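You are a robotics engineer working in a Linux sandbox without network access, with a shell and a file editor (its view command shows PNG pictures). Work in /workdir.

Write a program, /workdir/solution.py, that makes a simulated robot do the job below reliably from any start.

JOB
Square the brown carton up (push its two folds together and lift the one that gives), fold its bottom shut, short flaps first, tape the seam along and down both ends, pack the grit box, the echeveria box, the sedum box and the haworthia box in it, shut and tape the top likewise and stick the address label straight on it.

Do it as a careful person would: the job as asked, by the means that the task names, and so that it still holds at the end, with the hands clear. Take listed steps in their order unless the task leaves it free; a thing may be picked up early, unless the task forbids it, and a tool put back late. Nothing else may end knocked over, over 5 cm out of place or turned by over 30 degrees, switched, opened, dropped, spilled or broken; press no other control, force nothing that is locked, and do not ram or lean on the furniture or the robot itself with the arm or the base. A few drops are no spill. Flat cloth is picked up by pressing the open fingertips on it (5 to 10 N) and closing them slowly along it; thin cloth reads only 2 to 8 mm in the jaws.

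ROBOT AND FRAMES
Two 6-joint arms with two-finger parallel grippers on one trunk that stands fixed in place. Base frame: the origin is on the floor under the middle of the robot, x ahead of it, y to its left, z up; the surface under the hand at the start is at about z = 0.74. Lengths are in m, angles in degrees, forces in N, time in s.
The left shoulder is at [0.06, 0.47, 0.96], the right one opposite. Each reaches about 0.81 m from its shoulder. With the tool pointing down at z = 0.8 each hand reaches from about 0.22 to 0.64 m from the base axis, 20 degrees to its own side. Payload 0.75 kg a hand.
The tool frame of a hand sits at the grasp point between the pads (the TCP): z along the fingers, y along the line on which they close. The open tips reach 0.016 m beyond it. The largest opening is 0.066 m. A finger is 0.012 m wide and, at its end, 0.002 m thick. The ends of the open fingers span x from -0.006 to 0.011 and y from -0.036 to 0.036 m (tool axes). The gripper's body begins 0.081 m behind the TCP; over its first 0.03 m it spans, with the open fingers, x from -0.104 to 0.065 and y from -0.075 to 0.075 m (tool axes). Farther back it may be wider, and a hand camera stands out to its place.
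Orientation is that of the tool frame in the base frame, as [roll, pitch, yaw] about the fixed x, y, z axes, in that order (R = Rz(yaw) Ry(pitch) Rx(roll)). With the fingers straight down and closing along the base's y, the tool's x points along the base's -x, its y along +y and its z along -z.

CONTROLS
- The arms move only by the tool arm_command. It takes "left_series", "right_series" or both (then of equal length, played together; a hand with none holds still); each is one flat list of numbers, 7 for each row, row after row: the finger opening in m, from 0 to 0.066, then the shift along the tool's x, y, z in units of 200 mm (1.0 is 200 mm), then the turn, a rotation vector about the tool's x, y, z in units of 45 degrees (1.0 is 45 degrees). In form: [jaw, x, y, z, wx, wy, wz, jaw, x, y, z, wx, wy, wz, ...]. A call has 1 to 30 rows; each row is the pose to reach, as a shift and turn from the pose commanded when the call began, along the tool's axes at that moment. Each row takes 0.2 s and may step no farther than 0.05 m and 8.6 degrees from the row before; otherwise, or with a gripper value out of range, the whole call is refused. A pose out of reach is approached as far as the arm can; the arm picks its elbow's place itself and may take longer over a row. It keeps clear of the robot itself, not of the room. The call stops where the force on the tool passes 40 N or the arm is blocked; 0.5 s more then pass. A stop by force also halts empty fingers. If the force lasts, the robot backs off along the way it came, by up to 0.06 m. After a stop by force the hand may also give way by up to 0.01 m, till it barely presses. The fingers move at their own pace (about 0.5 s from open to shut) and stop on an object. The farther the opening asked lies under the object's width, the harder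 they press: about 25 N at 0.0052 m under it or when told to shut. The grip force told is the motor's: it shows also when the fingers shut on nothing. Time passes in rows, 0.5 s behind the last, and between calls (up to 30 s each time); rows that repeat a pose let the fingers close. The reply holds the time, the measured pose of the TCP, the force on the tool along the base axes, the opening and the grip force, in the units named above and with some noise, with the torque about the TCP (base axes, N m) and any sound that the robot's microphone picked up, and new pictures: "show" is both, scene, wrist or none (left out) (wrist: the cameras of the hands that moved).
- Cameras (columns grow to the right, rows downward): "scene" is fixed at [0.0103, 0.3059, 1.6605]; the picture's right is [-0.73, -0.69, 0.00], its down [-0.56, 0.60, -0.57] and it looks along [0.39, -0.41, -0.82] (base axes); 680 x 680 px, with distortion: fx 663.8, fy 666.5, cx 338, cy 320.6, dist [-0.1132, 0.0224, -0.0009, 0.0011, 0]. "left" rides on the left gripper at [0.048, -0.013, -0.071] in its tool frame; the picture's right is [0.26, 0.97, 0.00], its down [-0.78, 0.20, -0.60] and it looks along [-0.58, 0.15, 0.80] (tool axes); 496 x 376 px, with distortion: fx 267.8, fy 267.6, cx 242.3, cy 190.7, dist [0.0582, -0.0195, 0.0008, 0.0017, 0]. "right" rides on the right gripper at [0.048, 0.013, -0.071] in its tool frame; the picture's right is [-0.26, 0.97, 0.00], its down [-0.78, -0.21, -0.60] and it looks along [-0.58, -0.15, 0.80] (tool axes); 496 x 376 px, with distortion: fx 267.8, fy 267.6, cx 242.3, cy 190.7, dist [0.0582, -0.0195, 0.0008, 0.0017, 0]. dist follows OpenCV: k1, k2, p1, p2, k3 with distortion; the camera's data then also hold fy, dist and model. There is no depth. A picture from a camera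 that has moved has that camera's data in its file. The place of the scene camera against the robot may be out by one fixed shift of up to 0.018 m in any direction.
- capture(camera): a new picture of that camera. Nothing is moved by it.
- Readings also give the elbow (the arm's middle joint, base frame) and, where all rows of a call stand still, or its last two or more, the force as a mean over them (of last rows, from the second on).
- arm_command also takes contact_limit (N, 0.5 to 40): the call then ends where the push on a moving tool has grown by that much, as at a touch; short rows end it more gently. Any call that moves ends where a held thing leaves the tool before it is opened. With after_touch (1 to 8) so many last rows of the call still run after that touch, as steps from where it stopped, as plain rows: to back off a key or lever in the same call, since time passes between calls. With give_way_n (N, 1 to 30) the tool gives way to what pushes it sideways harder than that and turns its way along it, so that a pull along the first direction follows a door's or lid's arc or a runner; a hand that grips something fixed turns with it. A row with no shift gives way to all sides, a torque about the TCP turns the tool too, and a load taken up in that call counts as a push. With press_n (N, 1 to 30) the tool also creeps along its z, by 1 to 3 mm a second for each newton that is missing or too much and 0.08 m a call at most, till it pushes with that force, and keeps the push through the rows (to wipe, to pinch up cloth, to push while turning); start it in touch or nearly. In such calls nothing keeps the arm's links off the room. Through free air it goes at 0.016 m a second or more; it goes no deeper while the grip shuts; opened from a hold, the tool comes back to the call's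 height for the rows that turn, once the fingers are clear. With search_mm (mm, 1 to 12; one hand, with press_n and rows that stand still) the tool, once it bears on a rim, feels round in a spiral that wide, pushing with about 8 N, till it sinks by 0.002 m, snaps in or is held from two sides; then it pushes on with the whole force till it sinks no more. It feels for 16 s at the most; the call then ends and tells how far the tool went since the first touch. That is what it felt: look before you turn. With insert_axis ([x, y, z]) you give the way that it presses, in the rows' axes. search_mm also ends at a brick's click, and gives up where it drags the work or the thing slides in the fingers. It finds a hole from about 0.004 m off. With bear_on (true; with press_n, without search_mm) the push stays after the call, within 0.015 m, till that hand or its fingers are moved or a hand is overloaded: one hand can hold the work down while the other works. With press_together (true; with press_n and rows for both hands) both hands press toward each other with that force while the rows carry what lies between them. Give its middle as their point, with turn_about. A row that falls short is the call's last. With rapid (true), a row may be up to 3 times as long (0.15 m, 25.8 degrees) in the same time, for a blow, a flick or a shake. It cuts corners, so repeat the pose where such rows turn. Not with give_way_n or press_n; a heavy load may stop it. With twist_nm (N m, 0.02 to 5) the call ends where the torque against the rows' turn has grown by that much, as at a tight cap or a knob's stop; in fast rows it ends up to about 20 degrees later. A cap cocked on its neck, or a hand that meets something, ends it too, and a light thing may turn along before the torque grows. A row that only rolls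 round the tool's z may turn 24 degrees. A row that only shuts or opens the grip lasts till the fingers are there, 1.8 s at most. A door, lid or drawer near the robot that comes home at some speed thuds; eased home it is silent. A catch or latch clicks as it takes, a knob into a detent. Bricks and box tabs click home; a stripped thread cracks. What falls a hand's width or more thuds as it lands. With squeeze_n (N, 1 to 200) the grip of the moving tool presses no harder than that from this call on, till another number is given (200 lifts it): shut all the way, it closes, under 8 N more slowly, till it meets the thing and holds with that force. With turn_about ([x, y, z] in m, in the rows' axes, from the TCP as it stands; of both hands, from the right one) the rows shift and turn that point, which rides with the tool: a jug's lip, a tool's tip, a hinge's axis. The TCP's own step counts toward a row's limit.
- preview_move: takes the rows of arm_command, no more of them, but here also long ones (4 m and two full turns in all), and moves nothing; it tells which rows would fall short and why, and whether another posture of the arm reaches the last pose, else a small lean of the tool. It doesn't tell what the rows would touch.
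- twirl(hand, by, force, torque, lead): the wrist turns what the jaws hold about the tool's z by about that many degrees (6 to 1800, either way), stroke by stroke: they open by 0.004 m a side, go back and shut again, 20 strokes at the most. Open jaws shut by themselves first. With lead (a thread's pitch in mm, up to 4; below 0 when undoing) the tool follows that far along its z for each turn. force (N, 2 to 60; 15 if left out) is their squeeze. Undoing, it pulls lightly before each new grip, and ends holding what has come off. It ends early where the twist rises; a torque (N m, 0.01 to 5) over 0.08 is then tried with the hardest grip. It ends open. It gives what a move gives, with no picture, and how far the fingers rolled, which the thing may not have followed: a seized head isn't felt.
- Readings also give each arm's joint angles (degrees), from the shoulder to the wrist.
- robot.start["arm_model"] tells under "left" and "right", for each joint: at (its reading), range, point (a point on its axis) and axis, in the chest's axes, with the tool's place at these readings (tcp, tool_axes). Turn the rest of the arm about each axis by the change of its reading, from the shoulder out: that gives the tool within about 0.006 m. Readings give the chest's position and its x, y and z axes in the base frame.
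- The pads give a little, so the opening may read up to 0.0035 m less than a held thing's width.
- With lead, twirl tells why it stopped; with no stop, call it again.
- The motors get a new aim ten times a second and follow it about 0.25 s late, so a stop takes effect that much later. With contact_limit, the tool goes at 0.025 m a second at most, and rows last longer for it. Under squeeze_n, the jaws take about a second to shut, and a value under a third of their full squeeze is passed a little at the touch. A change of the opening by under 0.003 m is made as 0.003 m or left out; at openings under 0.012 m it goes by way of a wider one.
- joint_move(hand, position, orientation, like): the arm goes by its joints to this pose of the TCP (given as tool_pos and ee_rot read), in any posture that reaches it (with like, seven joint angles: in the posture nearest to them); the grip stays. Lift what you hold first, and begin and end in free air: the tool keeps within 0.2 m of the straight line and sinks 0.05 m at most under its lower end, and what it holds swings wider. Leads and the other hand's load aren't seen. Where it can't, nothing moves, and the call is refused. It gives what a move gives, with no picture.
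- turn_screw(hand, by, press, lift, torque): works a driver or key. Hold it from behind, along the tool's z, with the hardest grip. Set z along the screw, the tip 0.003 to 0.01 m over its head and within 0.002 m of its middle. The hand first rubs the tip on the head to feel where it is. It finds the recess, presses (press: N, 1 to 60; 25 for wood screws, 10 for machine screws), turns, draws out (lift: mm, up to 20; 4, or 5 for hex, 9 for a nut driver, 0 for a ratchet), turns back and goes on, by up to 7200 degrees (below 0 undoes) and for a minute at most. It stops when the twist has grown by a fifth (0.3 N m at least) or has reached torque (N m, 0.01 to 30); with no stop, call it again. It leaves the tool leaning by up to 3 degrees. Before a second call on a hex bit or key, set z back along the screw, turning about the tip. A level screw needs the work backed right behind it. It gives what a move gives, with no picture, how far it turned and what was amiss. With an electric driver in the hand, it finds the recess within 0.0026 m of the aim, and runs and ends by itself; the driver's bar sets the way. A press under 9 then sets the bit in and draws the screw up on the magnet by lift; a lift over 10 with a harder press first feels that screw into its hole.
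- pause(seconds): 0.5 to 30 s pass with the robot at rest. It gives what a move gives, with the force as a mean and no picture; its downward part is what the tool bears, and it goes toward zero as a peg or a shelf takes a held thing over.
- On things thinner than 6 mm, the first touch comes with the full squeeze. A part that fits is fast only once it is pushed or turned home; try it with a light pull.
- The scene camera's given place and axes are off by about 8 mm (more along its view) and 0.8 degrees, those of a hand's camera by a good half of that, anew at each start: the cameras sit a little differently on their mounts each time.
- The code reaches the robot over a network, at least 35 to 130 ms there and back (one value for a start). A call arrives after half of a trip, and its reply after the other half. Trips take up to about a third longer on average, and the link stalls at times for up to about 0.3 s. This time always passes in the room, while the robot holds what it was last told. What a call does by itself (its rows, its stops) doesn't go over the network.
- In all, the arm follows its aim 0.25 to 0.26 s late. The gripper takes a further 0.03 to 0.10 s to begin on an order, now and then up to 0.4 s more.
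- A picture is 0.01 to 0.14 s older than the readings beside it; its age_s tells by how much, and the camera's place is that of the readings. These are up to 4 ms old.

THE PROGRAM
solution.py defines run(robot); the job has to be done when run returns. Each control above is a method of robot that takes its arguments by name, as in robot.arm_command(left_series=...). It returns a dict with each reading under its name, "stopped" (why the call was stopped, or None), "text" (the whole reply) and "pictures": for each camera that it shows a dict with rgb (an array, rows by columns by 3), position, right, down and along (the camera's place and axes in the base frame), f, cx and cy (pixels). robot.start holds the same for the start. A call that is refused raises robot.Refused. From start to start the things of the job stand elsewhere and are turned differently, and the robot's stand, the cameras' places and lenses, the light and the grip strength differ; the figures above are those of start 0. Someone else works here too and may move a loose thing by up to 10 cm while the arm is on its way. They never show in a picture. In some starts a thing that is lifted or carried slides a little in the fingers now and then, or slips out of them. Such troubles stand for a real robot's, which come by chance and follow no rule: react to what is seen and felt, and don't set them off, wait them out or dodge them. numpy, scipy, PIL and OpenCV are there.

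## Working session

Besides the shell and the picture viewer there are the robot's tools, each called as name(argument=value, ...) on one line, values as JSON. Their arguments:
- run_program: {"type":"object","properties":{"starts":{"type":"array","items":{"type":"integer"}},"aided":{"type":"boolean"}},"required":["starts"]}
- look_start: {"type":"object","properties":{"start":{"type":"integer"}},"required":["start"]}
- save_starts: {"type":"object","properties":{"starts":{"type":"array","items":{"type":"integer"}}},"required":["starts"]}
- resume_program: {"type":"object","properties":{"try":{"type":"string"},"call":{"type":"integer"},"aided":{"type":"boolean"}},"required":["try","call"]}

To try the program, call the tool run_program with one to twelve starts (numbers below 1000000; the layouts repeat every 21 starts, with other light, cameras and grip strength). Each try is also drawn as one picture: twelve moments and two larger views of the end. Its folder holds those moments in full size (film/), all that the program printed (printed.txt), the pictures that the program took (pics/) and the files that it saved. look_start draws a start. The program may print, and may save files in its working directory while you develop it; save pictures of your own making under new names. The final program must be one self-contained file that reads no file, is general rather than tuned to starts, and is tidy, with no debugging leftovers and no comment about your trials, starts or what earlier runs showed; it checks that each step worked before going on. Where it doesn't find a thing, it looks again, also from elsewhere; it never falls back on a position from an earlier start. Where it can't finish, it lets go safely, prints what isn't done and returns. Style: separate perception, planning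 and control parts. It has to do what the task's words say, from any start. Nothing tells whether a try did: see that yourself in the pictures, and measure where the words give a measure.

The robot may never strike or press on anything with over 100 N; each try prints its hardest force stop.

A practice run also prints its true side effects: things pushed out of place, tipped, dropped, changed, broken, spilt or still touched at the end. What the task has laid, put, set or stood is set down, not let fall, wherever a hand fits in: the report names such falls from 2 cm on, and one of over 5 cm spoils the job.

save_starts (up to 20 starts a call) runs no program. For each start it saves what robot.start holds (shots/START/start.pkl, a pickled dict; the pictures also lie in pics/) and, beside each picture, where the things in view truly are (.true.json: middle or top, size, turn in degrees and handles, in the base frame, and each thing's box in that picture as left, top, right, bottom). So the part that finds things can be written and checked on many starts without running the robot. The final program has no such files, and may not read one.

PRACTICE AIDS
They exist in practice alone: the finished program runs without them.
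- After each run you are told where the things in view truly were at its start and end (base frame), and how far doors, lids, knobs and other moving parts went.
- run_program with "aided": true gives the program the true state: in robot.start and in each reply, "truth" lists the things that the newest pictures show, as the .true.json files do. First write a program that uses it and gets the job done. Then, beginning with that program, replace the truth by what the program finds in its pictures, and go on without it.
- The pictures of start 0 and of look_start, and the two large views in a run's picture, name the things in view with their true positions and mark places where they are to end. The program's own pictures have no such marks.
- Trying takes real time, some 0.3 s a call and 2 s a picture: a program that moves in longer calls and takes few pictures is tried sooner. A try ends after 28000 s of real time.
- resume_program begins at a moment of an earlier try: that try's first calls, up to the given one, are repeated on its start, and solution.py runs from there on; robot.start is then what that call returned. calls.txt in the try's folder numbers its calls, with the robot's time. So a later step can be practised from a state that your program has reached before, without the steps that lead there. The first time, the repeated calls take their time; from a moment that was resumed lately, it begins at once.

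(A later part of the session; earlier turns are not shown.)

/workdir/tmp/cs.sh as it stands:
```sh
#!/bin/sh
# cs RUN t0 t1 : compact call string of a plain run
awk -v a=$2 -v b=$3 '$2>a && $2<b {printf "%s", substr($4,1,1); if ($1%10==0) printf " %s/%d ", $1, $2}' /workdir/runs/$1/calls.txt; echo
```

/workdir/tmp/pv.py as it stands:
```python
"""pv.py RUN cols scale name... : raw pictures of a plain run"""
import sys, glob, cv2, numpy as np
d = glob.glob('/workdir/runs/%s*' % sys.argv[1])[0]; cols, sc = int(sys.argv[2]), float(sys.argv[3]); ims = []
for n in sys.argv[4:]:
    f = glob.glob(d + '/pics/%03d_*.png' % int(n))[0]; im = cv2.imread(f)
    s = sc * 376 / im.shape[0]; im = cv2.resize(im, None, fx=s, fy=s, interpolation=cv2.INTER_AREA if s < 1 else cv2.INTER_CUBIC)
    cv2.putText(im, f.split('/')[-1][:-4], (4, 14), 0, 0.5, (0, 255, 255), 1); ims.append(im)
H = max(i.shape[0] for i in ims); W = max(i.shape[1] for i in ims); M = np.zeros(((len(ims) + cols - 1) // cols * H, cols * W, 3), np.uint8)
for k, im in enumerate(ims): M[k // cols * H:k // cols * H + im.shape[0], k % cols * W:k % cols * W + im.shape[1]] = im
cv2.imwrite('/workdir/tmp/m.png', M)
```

View /workdir/tmp/m.png

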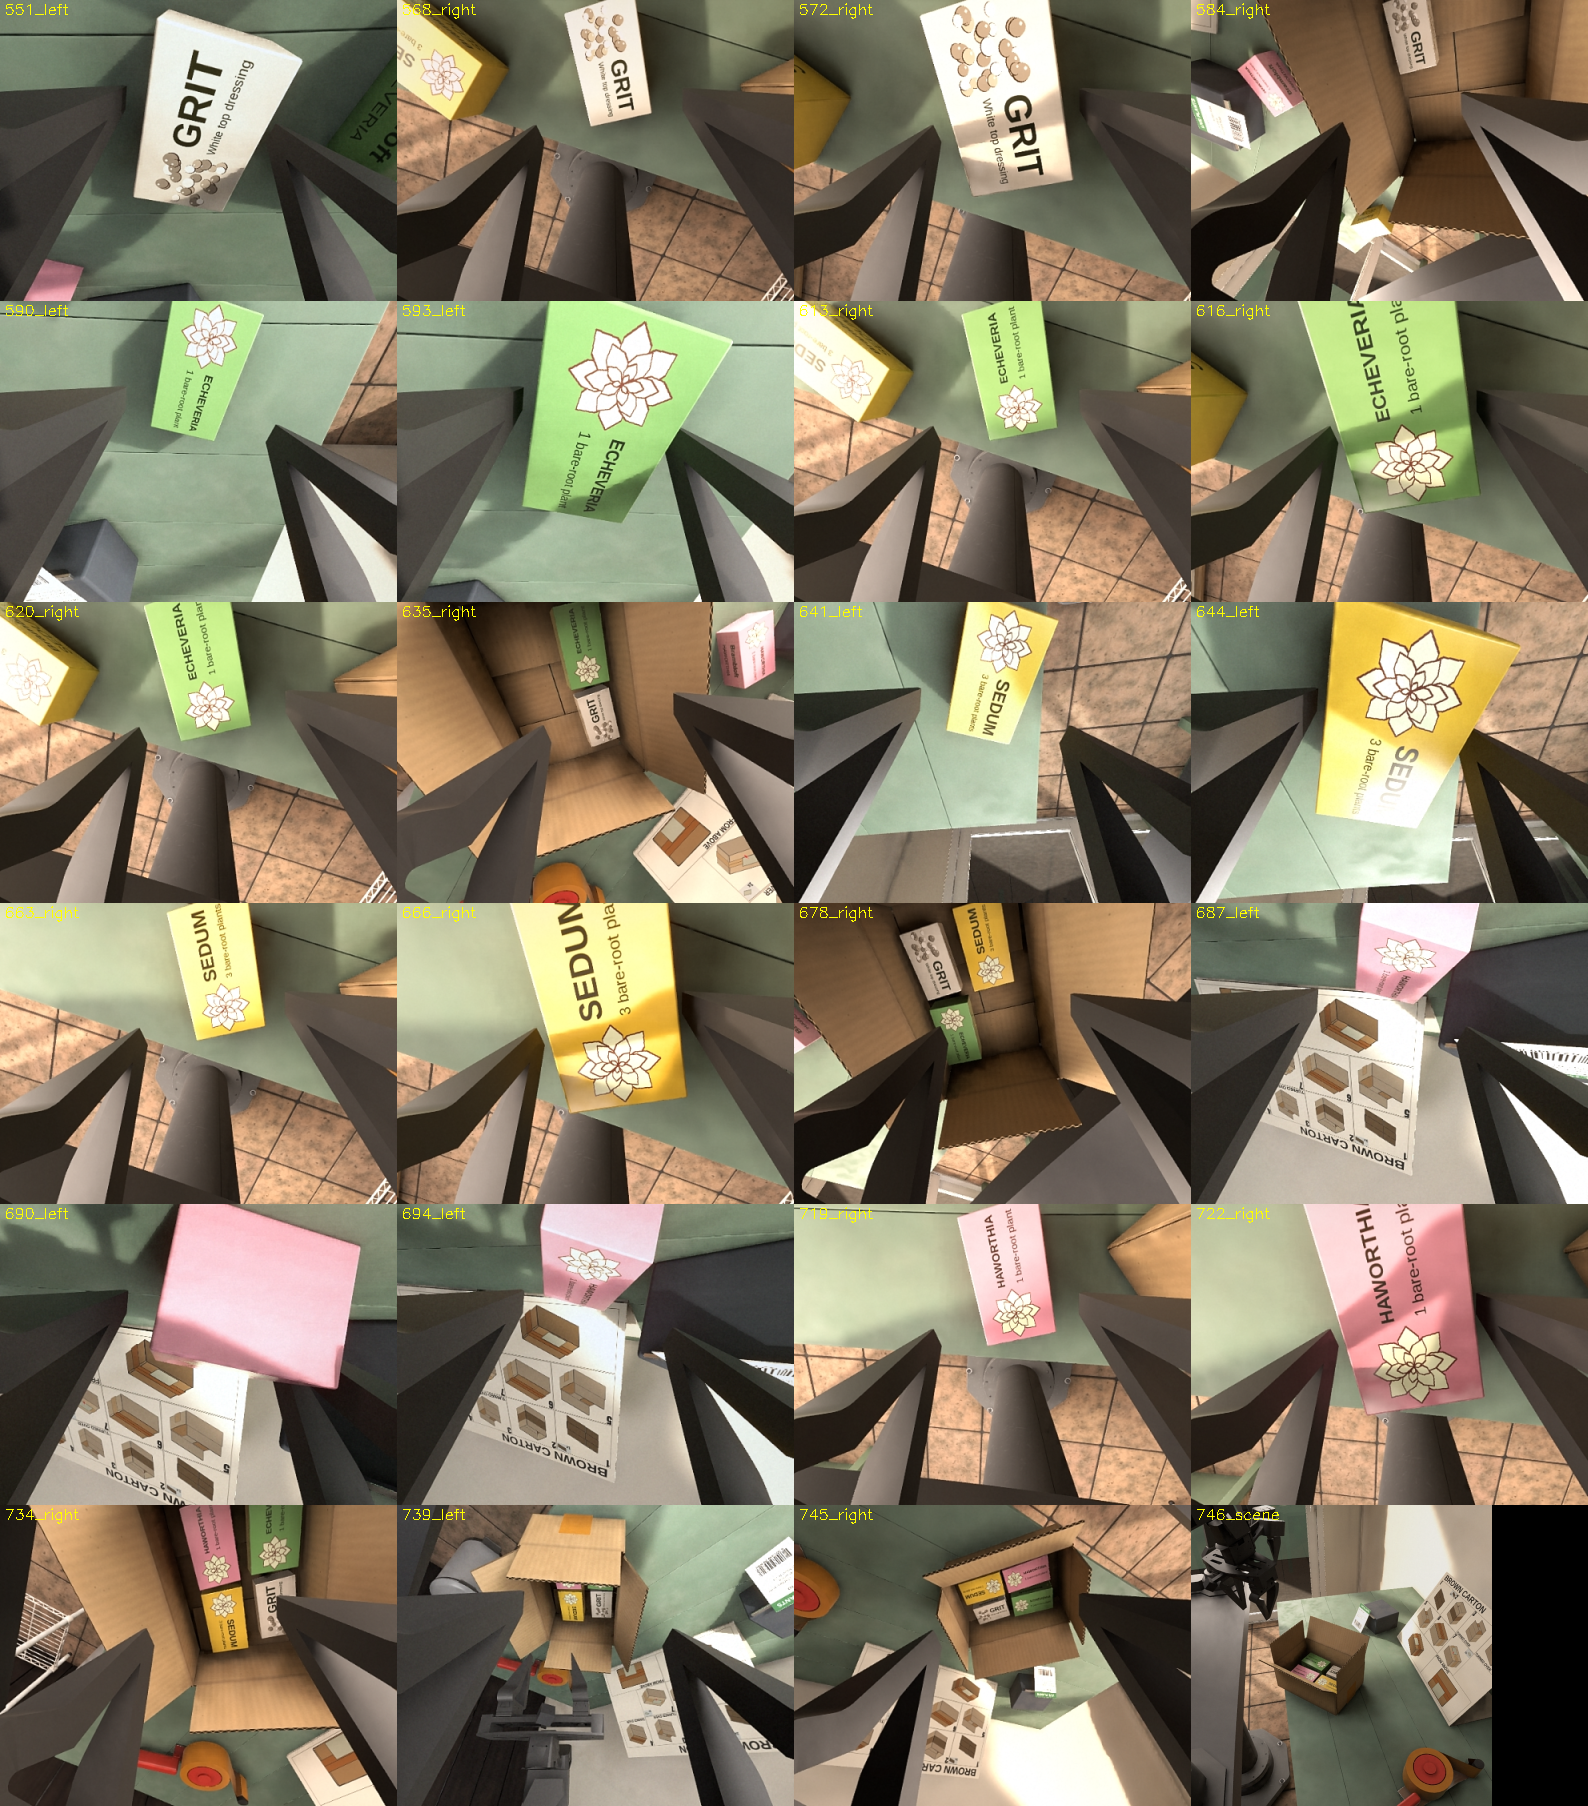

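```bash
cd /workdir && cat src/3a_body.py; cat src/2b_things.py
```

```text
# ----------------------------------------------------------------------------
# Planning: the robot's shape, clearances and postures
# ----------------------------------------------------------------------------

def finger_points(jaw, side, depths=(0, 0.015, 0.035, 0.055, 0.075, 0.095)):
    """Points on the edges of one wedge-shaped finger, in the tool's axes."""
    return np.array([(0.0025 + sx * (0.006 + 0.305 * min(d, 0.075)),
                      side * (jaw / 2 + across), TIP - d)
                     for d in depths for sx in (-1, 1)
                     for across in (0.07 * d, 0.002 + 0.384 * min(d, 0.08))])


RAIL = grid_points((-0.035, 0.015), np.linspace(-0.072, 0.072, 7), (-0.081, -0.115))
HOUSING = np.array([(x, y, z) for x, z in ((-0.064, -0.113), (-0.083, -0.104), (-0.102, -0.095),
                                           (-0.118, -0.122), (-0.08, -0.145))
                    for y in (-0.022, 0, 0.022)])
LENS = grid_points((0.04, 0.066), (-0.024, 0.024), (-0.078, -0.1))


PLATFORM = Block(vec(-0.12, 0, 0.8), np.eye(3), vec(0.6, 1.24, 0.066))
SHOULDER_LIFT = vec(0, 1, 0, 0, 0, 0)
SWEEP = np.radians(vec(0.55, 0.55, 0.45, 0.18, 0.22, 0.08))


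@lru_cache
def gripper_points(jaw):
    return np.vstack([finger_points(jaw, -1), finger_points(jaw, 1), RAIL, HOUSING, LENS])


def body_spheres(hand, q, jaw, cargo=np.zeros((0, 3))):
    """Centres and radii of spheres that outline an arm, its gripper and what that holds."""
    tcp, R, elbow, wrist = forward(hand, q)
    hard = np.vstack([gripper_points(round(jaw, 3)), cargo])
    links = np.vstack([np.linspace(tcp - 0.135 * R[:, 2], wrist, 3),
                       np.linspace(wrist, elbow, 8)[1:],
                       np.linspace(elbow, SHOULDER[hand], 6)[1:-1]])
    return (np.vstack([tcp + hard @ R.T, links]),
            np.r_[np.zeros(len(hard)), np.full(len(links), 0.04)])


class Room:
    """What one arm has to keep clear of: blocks, the table and the spheres of the other arm."""

    def __init__(self, blocks, spheres=None):
        blocks = [PLATFORM, *blocks]
        self.centres = np.array([block.centre for block in blocks])[:, None]
        self.axes = np.array([block.R for block in blocks])
        self.halves = np.array([block.size for block in blocks])[:, None] / 2
        self.spheres = spheres

    def gap(self, points, radii, table=True):
        d = np.abs((points - self.centres) @ self.axes) - self.halves
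        gaps = (np.linalg.norm(np.maximum(d, 0), axis=-1) + np.minimum(d.max(-1), 0)).min(0)
        if table:
            gaps = np.minimum(gaps, points[:, 2] - TABLE)
        if self.spheres is not None:
            gaps = np.minimum(gaps, (cdist(points, self.spheres[0]) - self.spheres[1]).min(1) - 0.015)
        return float((gaps - radii).min())


def follow(hand, goals, first):
    """Joint angles along the goals, from those of the first; None if the arm cannot follow."""
    path = [first]
    for goal in goals[1:]:
        if path[-1] is None:
            return None
        path.append(inverse_near(hand, goal.p, goal.R, path[-1]))
    return None if path[-1] is None else np.array(path)


def ease(path):
    """How comfortable a joint path is: degrees left to the limits and to the straight wrist."""
    if path is None:
        return -math.inf
    return min(min(joint_margin(q) for q in path) - 5, np.abs(path[:, 4]).min() - 6)


def drawn_in(hand, goal):
    """The goal, brought a little nearer where it lies just beyond the arm's length."""
    out = goal.p - goal.R[:, 2] * HAND - SHOULDER[hand]
    excess = np.clip(norm(out) - FULL_STRETCH, 0, 0.008 if goal.push.any() else 0.025)
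    return replace(goal, p=goal.p - excess * unit(out))


def posture_for(hand, way):
    """The joint angles to begin the way in; None if the arm cannot follow it."""
    q, comfort = best_posture(hand, [drawn_in(hand, goal) for goal in way])
    return q if comfort > -9 else None


def are_in_reach(ways):
    return all(posture_for(hand, way) is not None for hand, way in ways.items())


def best_posture(hand, goals):
    """The first joint angles of the easier way to follow the goals, and its ease."""
    paths = [follow(hand, densified(goals), inverse(hand, goals[0].p, goals[0].R, flipped))
             for flipped in (False, True)]
    path = max(paths, key=lambda path: min(ease(path), 20))
    return (None if path is None else path[0]), ease(path)


def merit(hand, way, room, spaced=False):
    """How well the arm follows the goals clear of the room: 1 at best, under 0 if it cannot.
    Goals that are `spaced` closely enough are checked without those between them."""
    best = -math.inf
    for flipped in (False, True):
        first = inverse(hand, way[0].p, way[0].R, flipped)
        if best < 1 and joint_margin(first) > 5:
            path = follow(hand, way if spaced else densified(way), first)
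            if ease(path) > max(0, 10 * best):
                gap = min(room.gap(*body_spheres(hand, q, way[0].jaw)) for q in path)
                best = max(best, min(1, ease(path) / 10, (gap - 0.003) / 0.012))
    return best


def steps_between(a, b, shift, turn):
    return max(1, math.ceil(norm(b.p - a.p) / shift - 1e-6),
               math.ceil(norm(turn_of(a.R.T @ b.R)) / turn - 1e-6))


def between(a, b, count):
    """`count` evenly spaced goals from just after a up to b."""
    turn = turn_of(a.R.T @ b.R)
    return [Goal(a.p + (b.p - a.p) * t, a.R @ turned(turn * t), b.jaw,
                 a.push + (b.push - a.push) * t, a.twist + (b.twist - a.twist) * t)
            for t in np.arange(1, count + 1) / count]


def densified(goals, shift=0.03, turn=10):
    out = [goals[0]]
    for a, b in zip(goals, goals[1:]):
        out += between(a, b, steps_between(a, b, shift, turn))
    return out


def joint_way(hand, postures, jaw):
    """Goals along straight lines between joint postures."""
    path = postures[:1]
    for a, b in zip(postures, postures[1:]):
        path += list(np.linspace(a, b, 2 + int(np.abs((b - a) * SWEEP).sum() / 0.045))[1:])
    return [Goal(*forward(hand, q)[:2], jaw) for q in path]


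def find_way(start, end, gap, margin=0.025):
    """Joint angles that lead from start to end in straight legs, with `gap(q)` over the margin
    but for the ends; None if none are found. Two random trees grow toward each other."""
    ends = [(q, gap(q) - 0.002) for q in (start, end)]
    rng = np.random.default_rng(0)

    def is_free(a, b):
        for q in np.linspace(a, b, 2 + int(np.abs((b - a) * SWEEP).sum() / 0.02))[:0:-1]:
            if gap(q) < min(margin, *(g + 0.1 * np.abs((q - e) * SWEEP).sum() for e, g in ends)):
                return False
        return True

    def grow(tree, target):
        nodes = np.array([branch[-1] for branch in tree])
        branch = tree[int(np.abs((nodes - target) * SWEEP).sum(1).argmin())]
        for q in np.linspace(branch[-1], target,
                             2 + int(np.abs((target - branch[-1]) * SWEEP).sum() / 0.12))[1:]:
            if not is_free(branch[-1], q):
                return branch, False
            branch = branch + [q]
            tree.append(branch)
        return branch, True

    if is_free(start, end):
        return [end]
    for first, last in sorted(itertools.product((0, 8, 16, 24), repeat=2), key=sum)[1:]:
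        way = [start, start - first * SHOULDER_LIFT, end - last * SHOULDER_LIFT, end]
        if all(map(is_free, way, way[1:])):
            return [b for a, b in zip(way, way[1:]) if (a != b).any()]
    trees = [[[start]], [[end]]]
    for attempt in range(400):
        k = attempt % 2
        target = (start + (end - start) * rng.random() - 15 * SHOULDER_LIFT
                  + rng.normal(size=6) * vec(15, 20, 20, 20, 20, 20) * (1 + attempt / 150))
        mine, _ = grow(trees[k], np.clip(target, JOINT_LOW + 6, JOINT_HIGH - 6))
        other, met = grow(trees[1 - k], mine[-1])
        if met:
            way, legs = (mine + other[-2::-1])[::1 - 2 * k], []
            while len(way) > 1:
                way = way[next((i for i in range(len(way) - 1, 1, -1)
                                if abs(way[i][4]) > 5 and is_free(way[0], way[i])), 1):]
                legs.append(way[0])
            return legs
    return None


def stops_between(start, end, stride):
    """Joint angles that divide a leg, clear of the straight wrist if that can be done."""
    least = 1 + int(np.abs((end - start) * SWEEP).sum() / stride)
    return max((np.linspace(start, end, 1 + count)[1:] for count in range(least, least + 3)),
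               key=lambda stops: min(8, np.abs(stops[:, 4]).min()))


def hide_robot(view, q, jaw):
    """Mark the pixels of a view that the arms cover."""
    covered = np.zeros(view.free.shape, np.uint8)

    def cover(points):
        local = (points - view.p) @ view.R.T
        shown = local[:, 2] > np.maximum(0.004, 0.62 * np.hypot(local[:, 0], local[:, 1]))
        if shown.sum() > 2:
            cv2.fillConvexPoly(covered, cv2.convexHull(view.project(points[shown]).astype(int)), 1)

    ball = unit(grid_points((-1, 0.01, 1), (-1, 0.01, 1), (-1, 0.01, 1)))
    for hand in HANDS:
        tcp, R, elbow, wrist = forward(hand, q[hand])
        parts = []
        for side in (-1, 1):
            edges = finger_points(jaw[hand], side, np.linspace(0, 0.095, 20)).reshape(-1, 4, 3)
            parts.append(np.linspace(edges[:, :, None], edges[:, None], 8).reshape(-1, 3))
        if hand != view.name:
            parts += [RAIL, HOUSING, LENS]
            for a, b, radius in ((tcp - 0.125 * R[:, 2], wrist, 0.045), (wrist, elbow, 0.045),
                                 (elbow, SHOULDER[hand], 0.055)):
                cover((np.linspace(a, b, 6)[:, None] + radius * ball).reshape(-1, 3))
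        for part in parts:
            cover(tcp + part @ R.T)
    view.free &= cv2.dilate(covered, np.ones((7, 7) if view.name == "scene" else (15, 15))) == 0
# ----------------------------------------------------------------------------
# Perception: the things of the job
# ----------------------------------------------------------------------------

LENGTH, WIDTH, HEIGHT, FLAP, CARD = 0.22, 0.15, 0.096, 0.075, 0.0035
BOX_SIZES = {"grit": vec(0.075, 0.045, 0.032), "echeveria": vec(0.085, 0.05, 0.04),
             "sedum": vec(0.085, 0.05, 0.04), "haworthia": vec(0.085, 0.05, 0.04)}
BOX_COLOURS = {"grit": "white", "echeveria": "green", "sedum": "yellow", "haworthia": "pink"}
FLAT = vec(LENGTH + WIDTH, HEIGHT + 2 * FLAP, 0.009)
FEEDER, LABEL = vec(0.12, 0.118, 0.075), vec(0.07, 0.1, 0)
GUN, ROLLER, GUN_GRIP = vec(0.307, 0.125, 0.058), vec(0.1415, -0.0505, 0), vec(-0.046, -0.017, -0.002)
RING = np.array([(cos(a), sin(a), 0) for a in range(0, 360, 12)])
GUN_ROLL = np.vstack([vec(0.037, 0.0092, z) + 0.054 * RING for z in (-0.023, 0.024)])
GUN_TAPE = [np.vstack([ROLLER + z * UP + 0.0125 * RING for z in (-0.023, 0.024)]),
            np.array([(x, y, z) for x, y in ((0.131, -0.056), (0.085, 0.0335)) for z in (-0.023, 0.024)])]
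GUN_HUB = vec(0.037, 0.0092, 0.024) + 0.0362 * RING
GUN_HANDLE = np.vstack([Block(vec(-0.0853, -0.017, -0.0014), np.eye(3),
                              vec(0.1265, 0.013, 0.03) + 0.006 * axis).corners()
                        for axis in np.eye(3)])
BACKDROP = [Block(vec(0.89, -0.18, 0.86), ry(28), vec(0.2, 0.52, 0.38)),
            Block(vec(1.05, 0, TABLE + 0.6), np.eye(3), vec(0.2, 2, 1.2))]
RIGHT, FAR, LEFT, NEAR = range(4)


def standing_at(pose, size):
    """The block that stands on the table at a pose of x, y and yaw."""
    return Block(vec(pose[0], pose[1], TABLE + size[2] / 2), rz(pose[2]), size)


def pose_of(block):
    return vec(block.centre[0], block.centre[1], block.yaw)


def on_its_side(box):
    return standing_at(pose_of(box), box.size[[0, 2, 1]])


def is_near(a, b, shift, turn):
    return norm(a[:2] - b[:2]) < shift and abs(wrap(a[2] - b[2])) < turn


def feeder_of(label):
    return standing_at((*label.at(0, 0.0335, 0)[:2], label.yaw), FEEDER)


def gun_blocks(gun):
    """The gun's handle, nose and roll."""
    parts = [((-0.085, -0.017), 0, (0.137, 0.022)), ((0.09, -0.035), 0, (0.13, 0.055))]
    parts += [((0.037, 0.009), turn, (0.106, 0.03)) for turn in range(0, 180, 30)]
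    return [Block(gun.at(*at, 0), gun.R @ rz(turn), vec(*size, GUN[2])) for at, turn, size in parts]


@dataclass(frozen=True)
class Carton:
    """The opened carton: "lying" with a mouth toward the robot, "bottom up" or "upright"."""
    stance: str
    pose: np.ndarray                    # x, y and yaw of its middle
    skew: float = 0.0                   # how far its end walls are from square
    flaps: tuple = (0, 0, 0, 0)         # how far each flap round the mouth leans in
    least: tuple = (-3, -60, -3, -60)   # how little it can, as it is creased
    taped: int = 0                      # how often the gun has been run over these flaps

    @property
    def depth(self):
        return HEIGHT + (0.001 if self.stance == "upright" else FLAP)

    @cached_property
    def rim(self):
        """The middle of the mouth, with x along the long walls and z out of the mouth."""
        x, y, yaw = self.pose
        if self.stance != "lying":
            return Block(vec(x, y, TABLE + self.depth), rz(yaw), np.zeros(3))
        R = rz(yaw) @ rx(90)
        middle = vec(x, y, TABLE + 0.003 + WIDTH / 2 * cos(self.skew))
        return Block(middle + R[:, 2] * HEIGHT / 2, R, np.zeros(3))

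    def with_flaps(self, angles):
        return replace(self, flaps=tuple(angles.get(side, self.flaps[side]) for side in range(4)))

    def plates(self):
        """The walls, the flaps round the mouth, and the floor if there is one."""
        walls, flaps = [], []
        if self.stance == "upright":
            walls.append(standing_at(self.pose, vec(LENGTH, WIDTH, 2 * CARD)))
        for side, lean in enumerate(self.flaps):
            short = side in (RIGHT, LEFT)
            axes = self.rim.R @ rz(90 * side + self.skew * short)
            out = self.rim.R @ rz(90 * side + self.skew * (not short))[:, 0]
            hinge = self.rim.centre + out * (LENGTH if short else WIDTH) / 2
            span = WIDTH if short else LENGTH
            walls.append(Block(hinge - axes[:, 2] * self.depth / 2, axes,
                               vec(CARD, span + CARD, self.depth)))
            axes = axes @ ry(-lean)
            flaps.append(Block(hinge + axes[:, 2] * FLAP / 2, axes, vec(CARD, span - CARD, FLAP)))
        return walls + flaps
```

```bash
cd /workdir && cat src/2d_finding.py
```

```text
# ----------------------------------------------------------------------------
# Perception: finding the things
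#
# Each finder returns the thing and its sureness, which is over 1 where it truly shows.
# ----------------------------------------------------------------------------

def find_table(views):
    """The table, by its near, left and right edges."""
    def edge(steps, points):
        shown = seen_mean(view.sample(likeness(view, "table"), points) for view in views)
        return steps[np.argmax(np.cumsum(np.percentile(shown, 70, axis=1) - 0.35))]

    xs, ys = np.arange(0.4, 0.15, -0.005), np.arange(0.2, 0.9, 0.005)
    near = edge(xs, grid_points(xs, np.linspace(-0.6, 0.3, 60), [TABLE]).reshape(len(xs), -1, 3))
    left, right = (side * edge(ys, grid_points(side * ys, np.linspace(0.36, 0.66, 30), [TABLE])
                               [:, [1, 0, 2]].reshape(len(ys), -1, 3)) for side in (1, -1))
    return Block(vec(near + 0.35, (left + right) / 2, TABLE - 0.5), np.eye(3),
                 vec(0.7, left - right, 1))


def fit_top(views, size, poses, weights=1.0):
    """The pose near one of these at which a block's top face shows best, and its contrast."""
    pose = poses[np.argmax(edge_contrast(views, size, poses, 0.005) * weights)]
    for reach in (0.003, 0.0015):
        pose = climb(lambda pose: edge_contrast(views, size, pose, reach)[0], pose,
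                     (reach, reach, 1000 * reach), 2)
    return pose, edge_contrast(views, size, pose, 0.003, 0.2)[0]


def find_box(views, poses, colour, size):
    """Glare may bleach a box, so white counts a little for every colour."""
    inside = Block(size[2] * 0.55 * UP, np.eye(3), size * vec(0.75, 0.6, 0.6)).lattice(0.03)
    body = Block(size[2] / 2 * UP, np.eye(3), size - 0.006).lattice(0.03)

    def fit(poses, shares):
        near = facing(views, standing_at(poses[0], size).centre)
        solid = 1 - colour_share(near, "table", poses, body)
        pose, contrast = fit_top(near, size, poses, (shares + 0.5) * solid ** 2)
        shown = {c: colour_share(near, c, pose, body)[0] for c in BOX_COLOURS.values()}
        rival = max(shown[c] for c in shown if c not in (colour, "white"))
        lead = (0.14 if colour == "white" else shown[colour]) - rival
        return standing_at(pose, size), contrast / 0.39 * np.clip(1 + 4 * lead, 0.3, 1.15), lead

    shares = colour_share(views, colour, poses, inside) + colour_share(views, "white", poses, inside) / 4
    return max((fit(*peak) for peak in peaks(poses, shares, 4)),
               key=lambda found: min(found[1], 1.3) + found[2])[:2]


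def find_label(views, poses, height):
    """The white label at this height; on its dark feeder, its y points away from its free end."""
    white = grid_points((-0.027, 0.027), (-0.044, -0.01, 0.025), [height])
    dark = grid_points((-0.048, 0.048), (0, 0.035, 0.07), [height])
    shares = colour_share(views, "white", poses, white) - sum(
        colour_share(views, colour, poses, dark) for colour in ("white", "table"))
    poses, shares = leading(poses, shares, 1500)
    views = facing(views, vec(*poses[0][:2], TABLE + height))
    pose, contrast = fit_top(views, vec(*LABEL[:2], height), poses, np.maximum(shares, 0) + 0.1)
    return Block(vec(*pose[:2], TABLE + height), rz(pose[2]), LABEL), contrast / 0.38


class CardCover:
    """How well a set of blocks covers the card, bare, taped or bleached, that some views show.
    Pixels count most where only the bare table could be behind the card."""

    def __init__(self, views, table, others):
        self.views, self.bare, self.weights, self.evidence = views, [], [], []
        top = table.corners()[table.corners()[:, 2] > table.centre[2]]
        for view in views:
            bare = silhouette(view, [top]) > silhouette(view, [block.corners() for block in others])
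            card = np.maximum(likeness(view, "card"), 0.55 * np.maximum(
                likeness(view, "orange"), likeness(view, "bleached")))
            self.bare.append(bare & view.free)
            self.weights.append(np.float32(np.where(bare, 1, 0.35) * view.free))
            self.evidence.append(self.weights[-1] * np.nan_to_num(
                1.3 * card - 0.7 * likeness(view, "table") - np.where(bare, 0.3, 0.45)).astype(np.float32))

    def masks(self, blocks):
        solids = [block.corners() for block in blocks]
        return [silhouette(view, solids) for view in self.views]

    def score(self, blocks):
        return sum(map(total, self.evidence, self.masks(blocks)))

    def sureness(self, blocks):
        return self.score(blocks) / (0.45 * sum(map(total, self.weights, self.masks(blocks))) + 1000)

    def upright_share(self, carton, side):
        """How much plain card shows before the table where a folded flap would be if it stood up."""
        upright, folded = (self.masks(c.plates()) for c in (carton.with_flaps({side: 5}), carton))
        shown = np.concatenate([likeness(view, "card")[(a > b) & bare]
                                for view, a, b, bare in zip(self.views, upright, folded, self.bare)])
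        return shown.sum() / (len(shown) + 100)


def find_flat(views, poses, cover_of):
    inside = grid_points(np.linspace(-0.17, 0.17, 5), np.linspace(-0.11, 0.11, 4), [FLAT[2]])
    starts = leading(poses, colour_share(views, "card", poses, inside), 20)[0]
    cover = cover_of(facing(views, vec(*starts[0][:2], TABLE)))
    x, y, yaw = best_of(lambda pose: cover.score([standing_at(pose, FLAT)]), starts, (0.008, 0.008, 3))
    flat = standing_at((x, y, wrap(yaw + 80, 180) - 80), FLAT)
    return flat, cover.sureness([flat])


def find_carton(cover, carton, rigid=False):
    """The opened carton, within a hand's width of where it is thought to be.
    Its flaps are taken to stand as they are thought to, unless the views speak against it."""
    def shaped(values):
        return replace(carton, pose=values[:3], skew=values[3],
                       flaps=tuple(np.clip(values[4:], carton.least, 90)))

    def score(values):
        return cover.score(shaped(values).plates()) - 6 * np.abs(values[4:] - carton.flaps).sum()

    views, shape = cover.views, np.r_[carton.skew, carton.flaps]
    centred = replace(carton, pose=np.zeros(3)).plates()
    inside = np.vstack([plate.lattice(0.12) for plate in centred]) * vec(0.9, 0.9, 1) - TABLE * UP
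    poses = poses_round(carton.pose, 0.12, 0.015, carton.pose[2] + np.arange(-30, 31, 10))
    poses = [carton.pose, *leading(poses, colour_share(views, "card", poses, inside), 20)[0]]
    values = np.r_[best_of(lambda pose: score(np.r_[pose, shape]), poses, (0.006, 0.006, 3)), shape]
    if not rigid:
        for k in range(4, 8):
            values = max((np.r_[values[:k], angle, values[k + 1:]]
                          for angle in (values[k], *range(-60, 91, 15))), key=score)
        values = climb(score, values, (0.006, 0.006, 3, 4, 8, 8, 8, 8))
    return shaped(values), cover.sureness(shaped(values).plates())


def tape_share(views, rim, end=0, depths=(0.024, 0.032, 0.04, 0.046)):
    """The share of the seam, or of these depths on an end wall, where some view shows
    both edges of the tape. None if too little of it shows, or it is too bright to tell."""
    across = np.linspace(-0.04, 0.04, 21)
    spots = (grid_points([end * (LENGTH + CARD) / 2], across, -vec(*depths)) if end else
             grid_points(np.linspace(-0.095, 0.095, 12), across, [CARD]))
    spots = rim.centre + spots[np.argsort(spots[:, 1], kind="stable")].reshape(21, -1, 3) @ rim.R.T
    edges, plain = np.full(spots.shape[1], math.nan), 0.075
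    for view in views:
        if unit(view.p - spots[10, 0]) @ rim.way(end, 0, not end) > 0.2:
            colours = view.sample(view.colours, spots)
            steps = np.sqrt((colours[2:] - colours[:-2]) ** 2 @ vec(1, 1, 0.6))
            edge = np.fmin(steps[:7].max(0), steps[-7:].max(0))
            burnt = view.sample(np.float32(view.rgb[..., 1]), spots[[0, -1]]).max(0) > 245
            edges = np.fmax(edges, np.where(burnt & (edge < plain), math.nan, edge))
    shown = edges[np.isfinite(edges)]
    return float(np.mean(shown >= plain)) if 2 * len(shown) >= len(edges) else None


def box_share(view, name, rim):
    """How much of a box's top shows in its colour inside the carton, whose card warms the light."""
    top = grid_points(np.linspace(-0.03, 0.03, 7), np.linspace(-0.016, 0.016, 5),
                      [CARD + BOX_SIZES[name][2]])
    poses = [(*rim.at(x, y, 0)[:2], rim.yaw + turn) for x, y, turn
             in grid_points(np.linspace(-0.06, 0.06, 9), np.linspace(-0.045, 0.045, 7), (0, 90))]
    shown = np.maximum(*(likeness(lit, BOX_COLOURS[name]) for lit in (view, view.tinted((0.06, -0.01)))))
    return np.nan_to_num(view.sample(shown, placed(poses, top))).mean(-1).max()


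def fit_gun(views, model, starts, steps, glare=False):
    """The gun of the model whose red and orange parts best cover such pixels.
    With `glare`, a yellow that is too bright for the camera counts as orange."""
    def orange(view):
        burnt = (view.rgb[..., 0] > 245) & (view.colours[..., 1] + view.cast[1] < -0.12)
        return np.maximum(likeness(view, "orange"), burnt & glare)

    evidence = [[np.nan_to_num(image - 0.4) for image in (likeness(view, "red"), orange(view))]
                for view in views]

    def masks(gun, view):
        hub, handle, *tape = (gun.centre + part @ gun.R.T
                              for part in (GUN_HUB, GUN_HANDLE, GUN_ROLL, *GUN_TAPE))
        red = silhouette(view, [handle, hub] if (view.p - hub[0]) @ gun.R[:, 2] > 0 else [handle])
        return red, cv2.subtract(silhouette(view, tape), red)

    def score(values):
        return sum(sum(map(total, images, masks(model(values), view)))
                   for images, view in zip(evidence, views))

    values = best_of(score, starts, steps)
    area = sum(np.count_nonzero(sum(masks(model(values), view)) & view.free) for view in views)
    return model(values), score(values) / (0.25 * area + 200)


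def find_gun(views, poses):
    red = np.vstack([grid_points(np.linspace(-0.145, -0.045, 5), [-0.017], [0.04]),
                     vec(0.037, 0.009, 0.053) + 0.026 * RING[::6]])
    start = poses[np.argmax(colour_share(views, "red", poses, red))]
    return fit_gun(facing(views, vec(*start[:2], TABLE + GUN[2]), 4),
                   lambda pose: standing_at(pose, GUN), [start], (0.006, 0.006, 4))


def find_held_gun(views, tool, held):
    """The gun in the tool's axes; between flat fingers it can only shift, and droop.
    Since it is known to be there, a third of the usual likeness will do."""
    def model(values):
        R = held.R @ ry(values[3])
        shift = np.clip(values[:3], (-0.04, -0.005, -0.05), (0.04, 0.005, 0.05))
        centre = held.at(*shift) + (held.R - R) @ vec(0.07, 0, 0)
        return Block(tool.p + tool.R @ centre, tool.R @ R, GUN)

    starts = [vec(0, 0, -0.116 * sin(droop), droop) for droop in range(-15, 16, 5)]
    gun, sureness = fit_gun(views, model, starts, (0.004, 0.003, 0.004, 3), glare=True)
    return Block((gun.centre - tool.p) @ tool.R, tool.R.T @ gun.R, GUN), 3 * sureness


class Scene:
    """What is known of the table and of the things on it."""
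    GRIDS = {"flat": (0.015, 180, 7.5), "gun": (0.012, 360, 7.5), "label": (0.008, 360, 10)}

    def __init__(self):
        self.table = None
        self.things = {}
        self.carton = None

    def blocks(self, *without):
        blocks = [block for name, block in self.things.items() if name not in without]
        if "label" in self.things and "feeder" not in without:
            blocks.append(feeder_of(self.things["label"]))
        if self.carton and "carton" not in without:
            blocks += self.carton.plates()
        return blocks

    def cover(self, views):
        return CardCover(views, self.table, BACKDROP + self.blocks("flat", "carton"))

    def search(self, name, views, poses):
        if name == "flat":
            return find_flat(views, poses, self.cover)
        if name == "gun":
            return find_gun(views, poses)
        if name == "label":
            return find_label(views, poses, FEEDER[2])
        size = self.things[name].size if name in self.things else BOX_SIZES[name]
        return find_box(views, poses, BOX_COLOURS[name], size)

    def locate(self, name, views, reach=None):
        """Search the free table for a thing, or only so far round its last place."""
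        step, period, turn = self.GRIDS.get(name, (0.008, 180, 15))
        centre = self.things[name].centre if reach else vec(0.5, -0.15)
        places = poses_round(centre, reach or 0.68, step, [TABLE - 0.1])
        places = places[(self.table.distance(places) < 0) & (places[:, 0] < 0.72)]
        for block in self.blocks(name, "feeder" if name == "label" else name):
            places = places[block.distance(places * vec(1, 1, 0) + block.centre[2] * UP) > 0.012]
        yaws = np.arange(0, period, turn)
        poses = np.c_[np.repeat(places[:, :2], len(yaws), 0), np.tile(yaws, len(places))]
        return self.search(name, views, poses) if len(poses) else (None, 0)

    def find(self, name, views, reach=None):
        block, sureness = self.locate(name, views, reach)
        if sureness > 1:
            self.things[name] = block
        return sureness > 1

    def refit(self, name, views):
        """The thing close to its known place, and its sureness."""
        known = self.things[name]
        return self.search(name, views, poses_round(known.centre, 0.012, 0.004,
                                                    known.yaw + np.arange(-12, 13, 6)))

    def uncluttered(self, views):
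        """The views without the carton, which may hide other things."""
        solids = [plate.corners() for plate in self.carton.plates()] if self.carton else []
        return [view.without(silhouette(view, solids) > 0) for view in views]

    def update(self, views):
        """Follow small shifts; returns the names of the things that seem to have gone farther."""
        views, gone = self.uncluttered(views), []
        for name, known in self.things.items():
            shown = sum(np.isfinite(view.sample(view.colours, known.corners())[:, 0]) for view in views)
            if shown.min() > 0 and name != "flat":
                block, sureness = self.refit(name, views)
                if sureness < 1.1:
                    block, sureness = self.locate(name, views, 0.13)
                    if sureness > 1 and norm(block.centre - known.centre) > 0.012:
                        gone.append(name)
                elif not is_near(pose_of(block), pose_of(known), 0.005, 5):
                    self.things[name] = block
        return gone
```

```bash
cd /workdir && tmp/cs.sh 085_start76 0 1300 | cut -c1-2200; ls runs/085_start76/pics | grep png | sort -n | awk -F_ '$1>600 && $1<1000' | sed 's/.png//; s/_left/l/; s/_right/r/; s/_scene/s/' | tr '\n' ' '
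```

```text
jjjjjjjjjp 10/11 ccjpccjpcc 20/17 jjpccjjpcc 30/24 jjpccjjjjj 40/34 jpccjjjpcc 50/43 jjjjjpccjj 60/53 jjjjjjjjpc 70/64 cjpccjjjpc 80/73 cjjjpccjjj 90/82 jjjpccjjjp 100/91 ccjjpccjjp 110/100 ccjjjjjpcc 120/108 jjjjjjjjpc 130/119 jjpcjpcjjj 140/129 jpcjpcjjpc 150/137 jjpcjjjjpc 160/174 apcaaaajjp 170/193 cjjpccjjjj 180/205 pcapcaajjj 190/218 aaaajjjjjp 200/234 cccaaajpcj 210/244 jpccajjajj 220/256 pcccaaaaaa 230/277 ajjjapaaaj 240/313 jjpcajpccj 250/322 jjajjpccaa 260/335 aaaajjjpca 270/352 jjjpccajaj 280/364 jjpcccaapa 290/388 ajpcajjjpc 300/399 cajjjjpccc 310/410 aaaaaaajja 320/433 aaaaajjjja 330/453 aajjpcccaj 340/462 jjjpcaaaaa 350/479 ajjjjjjjjj 360/493 jpcajpccjj 370/503 pccajjaaja 380/517 aajjpcccaj 390/526 jjpcaaaaap 400/547 ccaaaaaaaa 410/579 aaaaaaaaaa 420/616 aaaaaaajjp 430/629 cajjjjpccj 440/639 jjpcjjjjaj 450/651 pcccaaaaaa 460/670 aaajjjpcaj 470/685 jjjpccajja 480/696 jjjjpcccaa 490/707 aaaaaapaaj 500/724 jpcajjjpcc 510/734 jpcjjpccjj 520/747 jpcjjpccjp 530/756 cjpccjpcjp 540/763 ccjjjjjpca 550/775 pcaajaaaaj 560/791 pcjjjpccjj 570/800 jpcjjpccjp 580/808 cjpccjjjjj 590/817 pcjjjpccjj 600/827 jjjpcapcaa 610/841 jaaaajpcjj 620/857 jpccjjjpcj 630/866 jpccjpcjpc 640/873 cjpcjpccjj 650/883 jjjpcapcaa 660/896 jaaaajpcjj 670/912 jpccjjjpcj 680/921 jpccjpcjpc 690/928 cjpcjpccjj 700/938 jjjpcapcaa 710/951 jaaaajpcjj 720/965 jpccjjjpcj 730/974 jpccjpcjpc 740/982 cjpcjpccjj 750/991 jjjpcapcaa 760/1004 jaaaajpcjj 770/1019 jpccjjjpcj 780/1028 jpccjpcjpc 790/1036 cjpcjpccjj 800/1045 jjjpcapcaa 810/1059 jaaaajjjjj 820/1072 pcjpccjpcj 830/1083 jpccjjjpcj 840/1092 jpccjpcjpc 850/1099 cjpcjpccjj 860/1109 jjjpcapcaa 870/1122 jaaaajpcjj 880/1137 jpccjjjpcj 890/1146 jpccjpcjpc 900/1153 cjpcjpccjj 910/1163 jjjpcapcaa 920/1176 jaaaajpcjj 930/1190 jpccjjjpcj 940/1199 jpccjpcjpc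 950/1206 cjpcjpccjj 960/1215 jjjpcapcaa 970/1228 jaaaajpcjj 980/1243 jpccjjjpcj 990/1252 jpccjpcjpc 1000/1259 cjpcjpccjj 1010/1268 jjjpcapcaa 1020/1282 jaaaajpcjj 1030/1298 j
605l 609r 610s 613l 616r 617s 624l 629r 630s 637l 640l 650l 655r 656s 661l 665r 666s 669l 672r 673s 676l 679r 680s 687l 690l 700l 705r 706s 711l 715r 716s 719l 722r 723s 726l 729r 730s 737l 740l 750l 755r 756s 761l 765r 766s 769l 772r 773s 776l 779r 780s 787l 790l 800l 805r 806s 811l 815r 816s 819l 822r 823s 826l 829r 830s 837l 840l 854l 857r 858s 861l 865r 866s 871l 875r 876s 879l 882r 883s 886l 889r 890s 897l 900l 910l 915r 916s 921l 925r 926s 929l 932r 933s 936l 939r 940s 947l 950l 960l 965r 966s 971l 975r 976s 979l 982r 983s 986l 989r 990s 997l 
```

```bash
cd /workdir && ./py tmp/pv.py 085_start76 4 0.8 $(ls runs/085_start76/pics | grep png | sort -n | awk -F_ '$1>562 && $1<700 {print $1}' | grep -v -x -e 613 -e 616 -e 617 -e 665 -e 666 -e 669 -e 672 -e 673 -e 676 -e 679 -e 680 -e 661 -e 609 -e 610 -e 605 | head -20| tr '\n' ' ')
```

```text
(no output)
```

View /workdir/tmp/m.png

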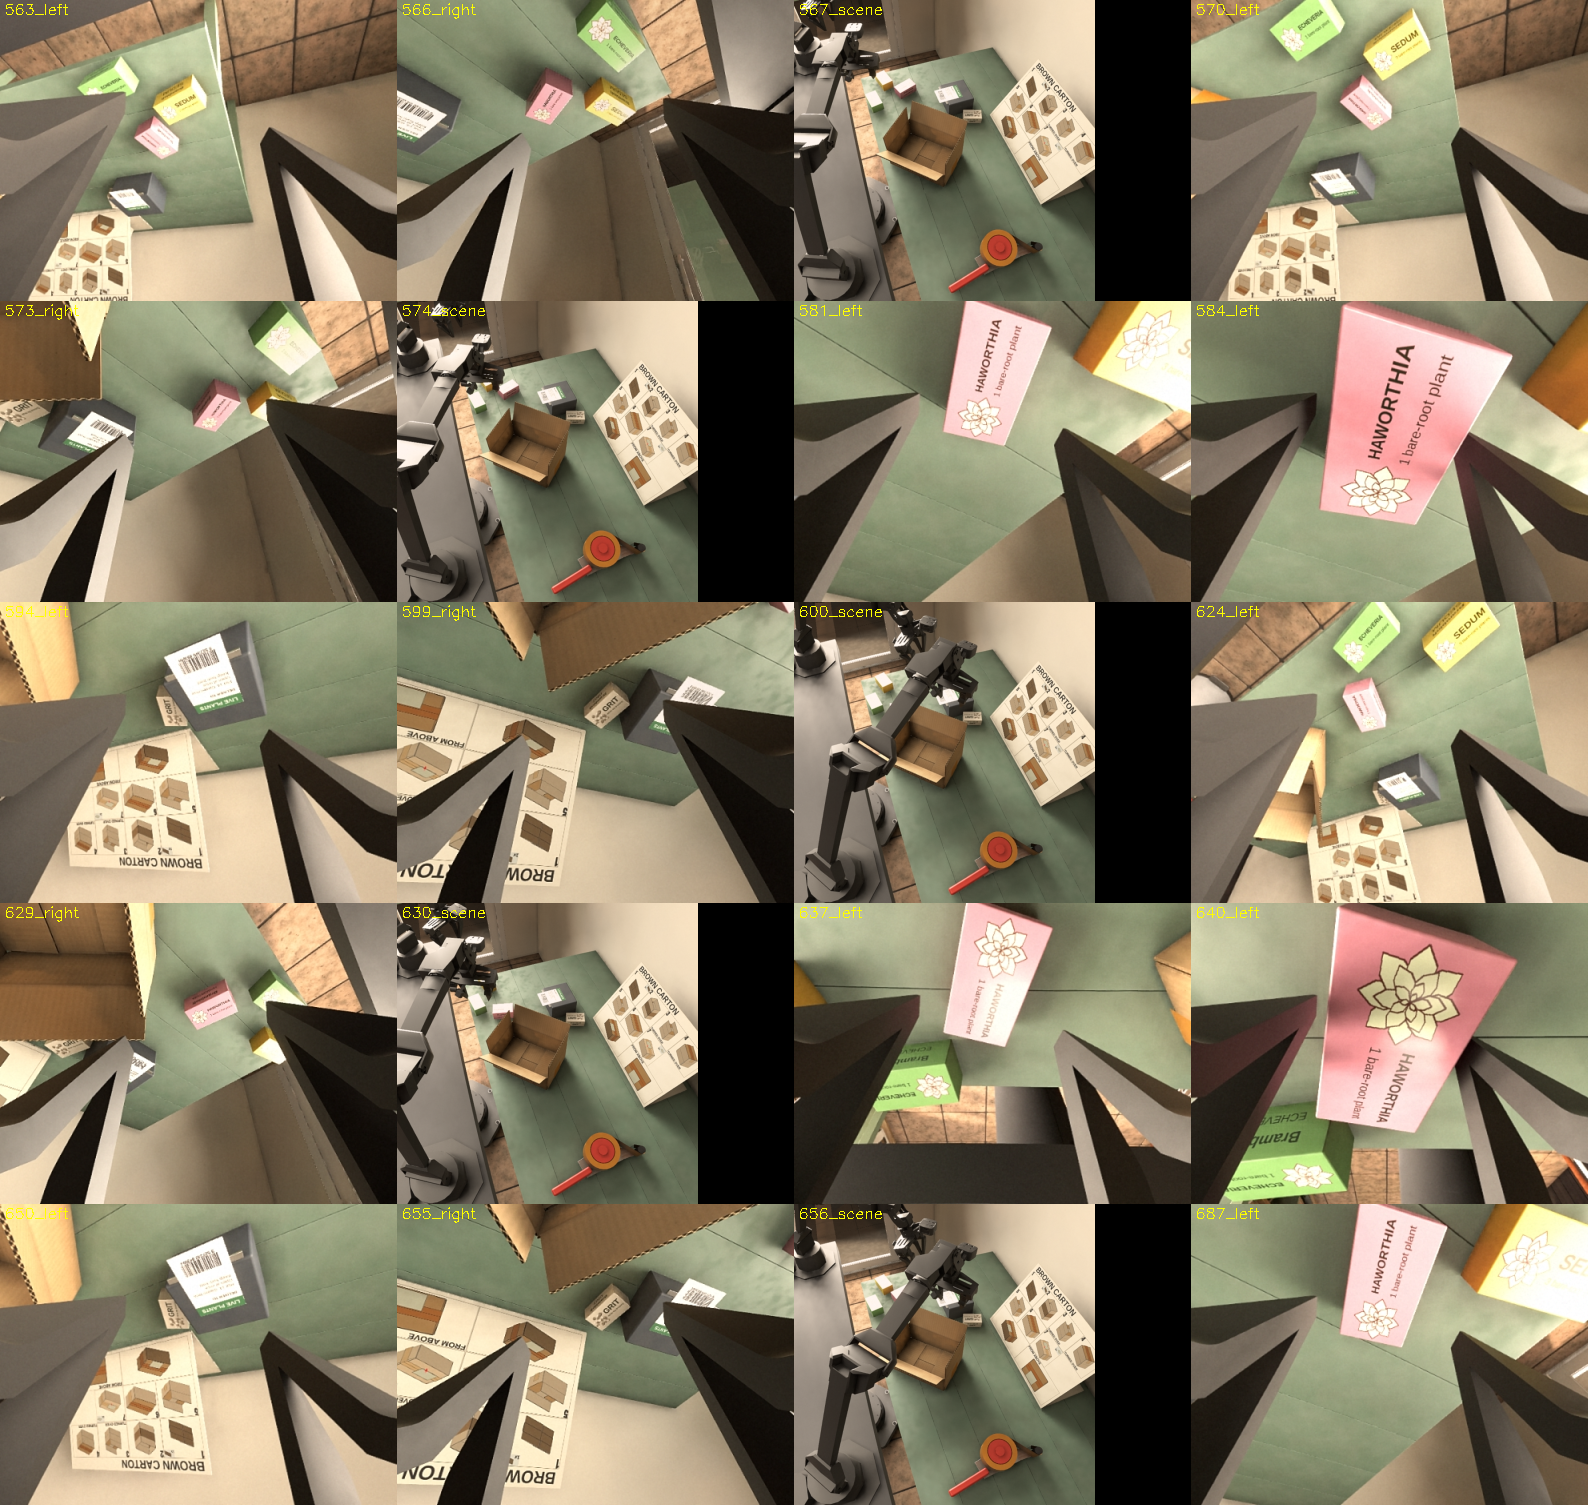

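```bash
cd /workdir && ./py tmp/pv.py 085_start76 4 0.8 $(ls runs/085_start76/pics | grep png | sort -n | awk -F_ '$1>158 && $1<262 {print $1}' | head -20| tr '\n' ' ')
```

```text
(no output)
```

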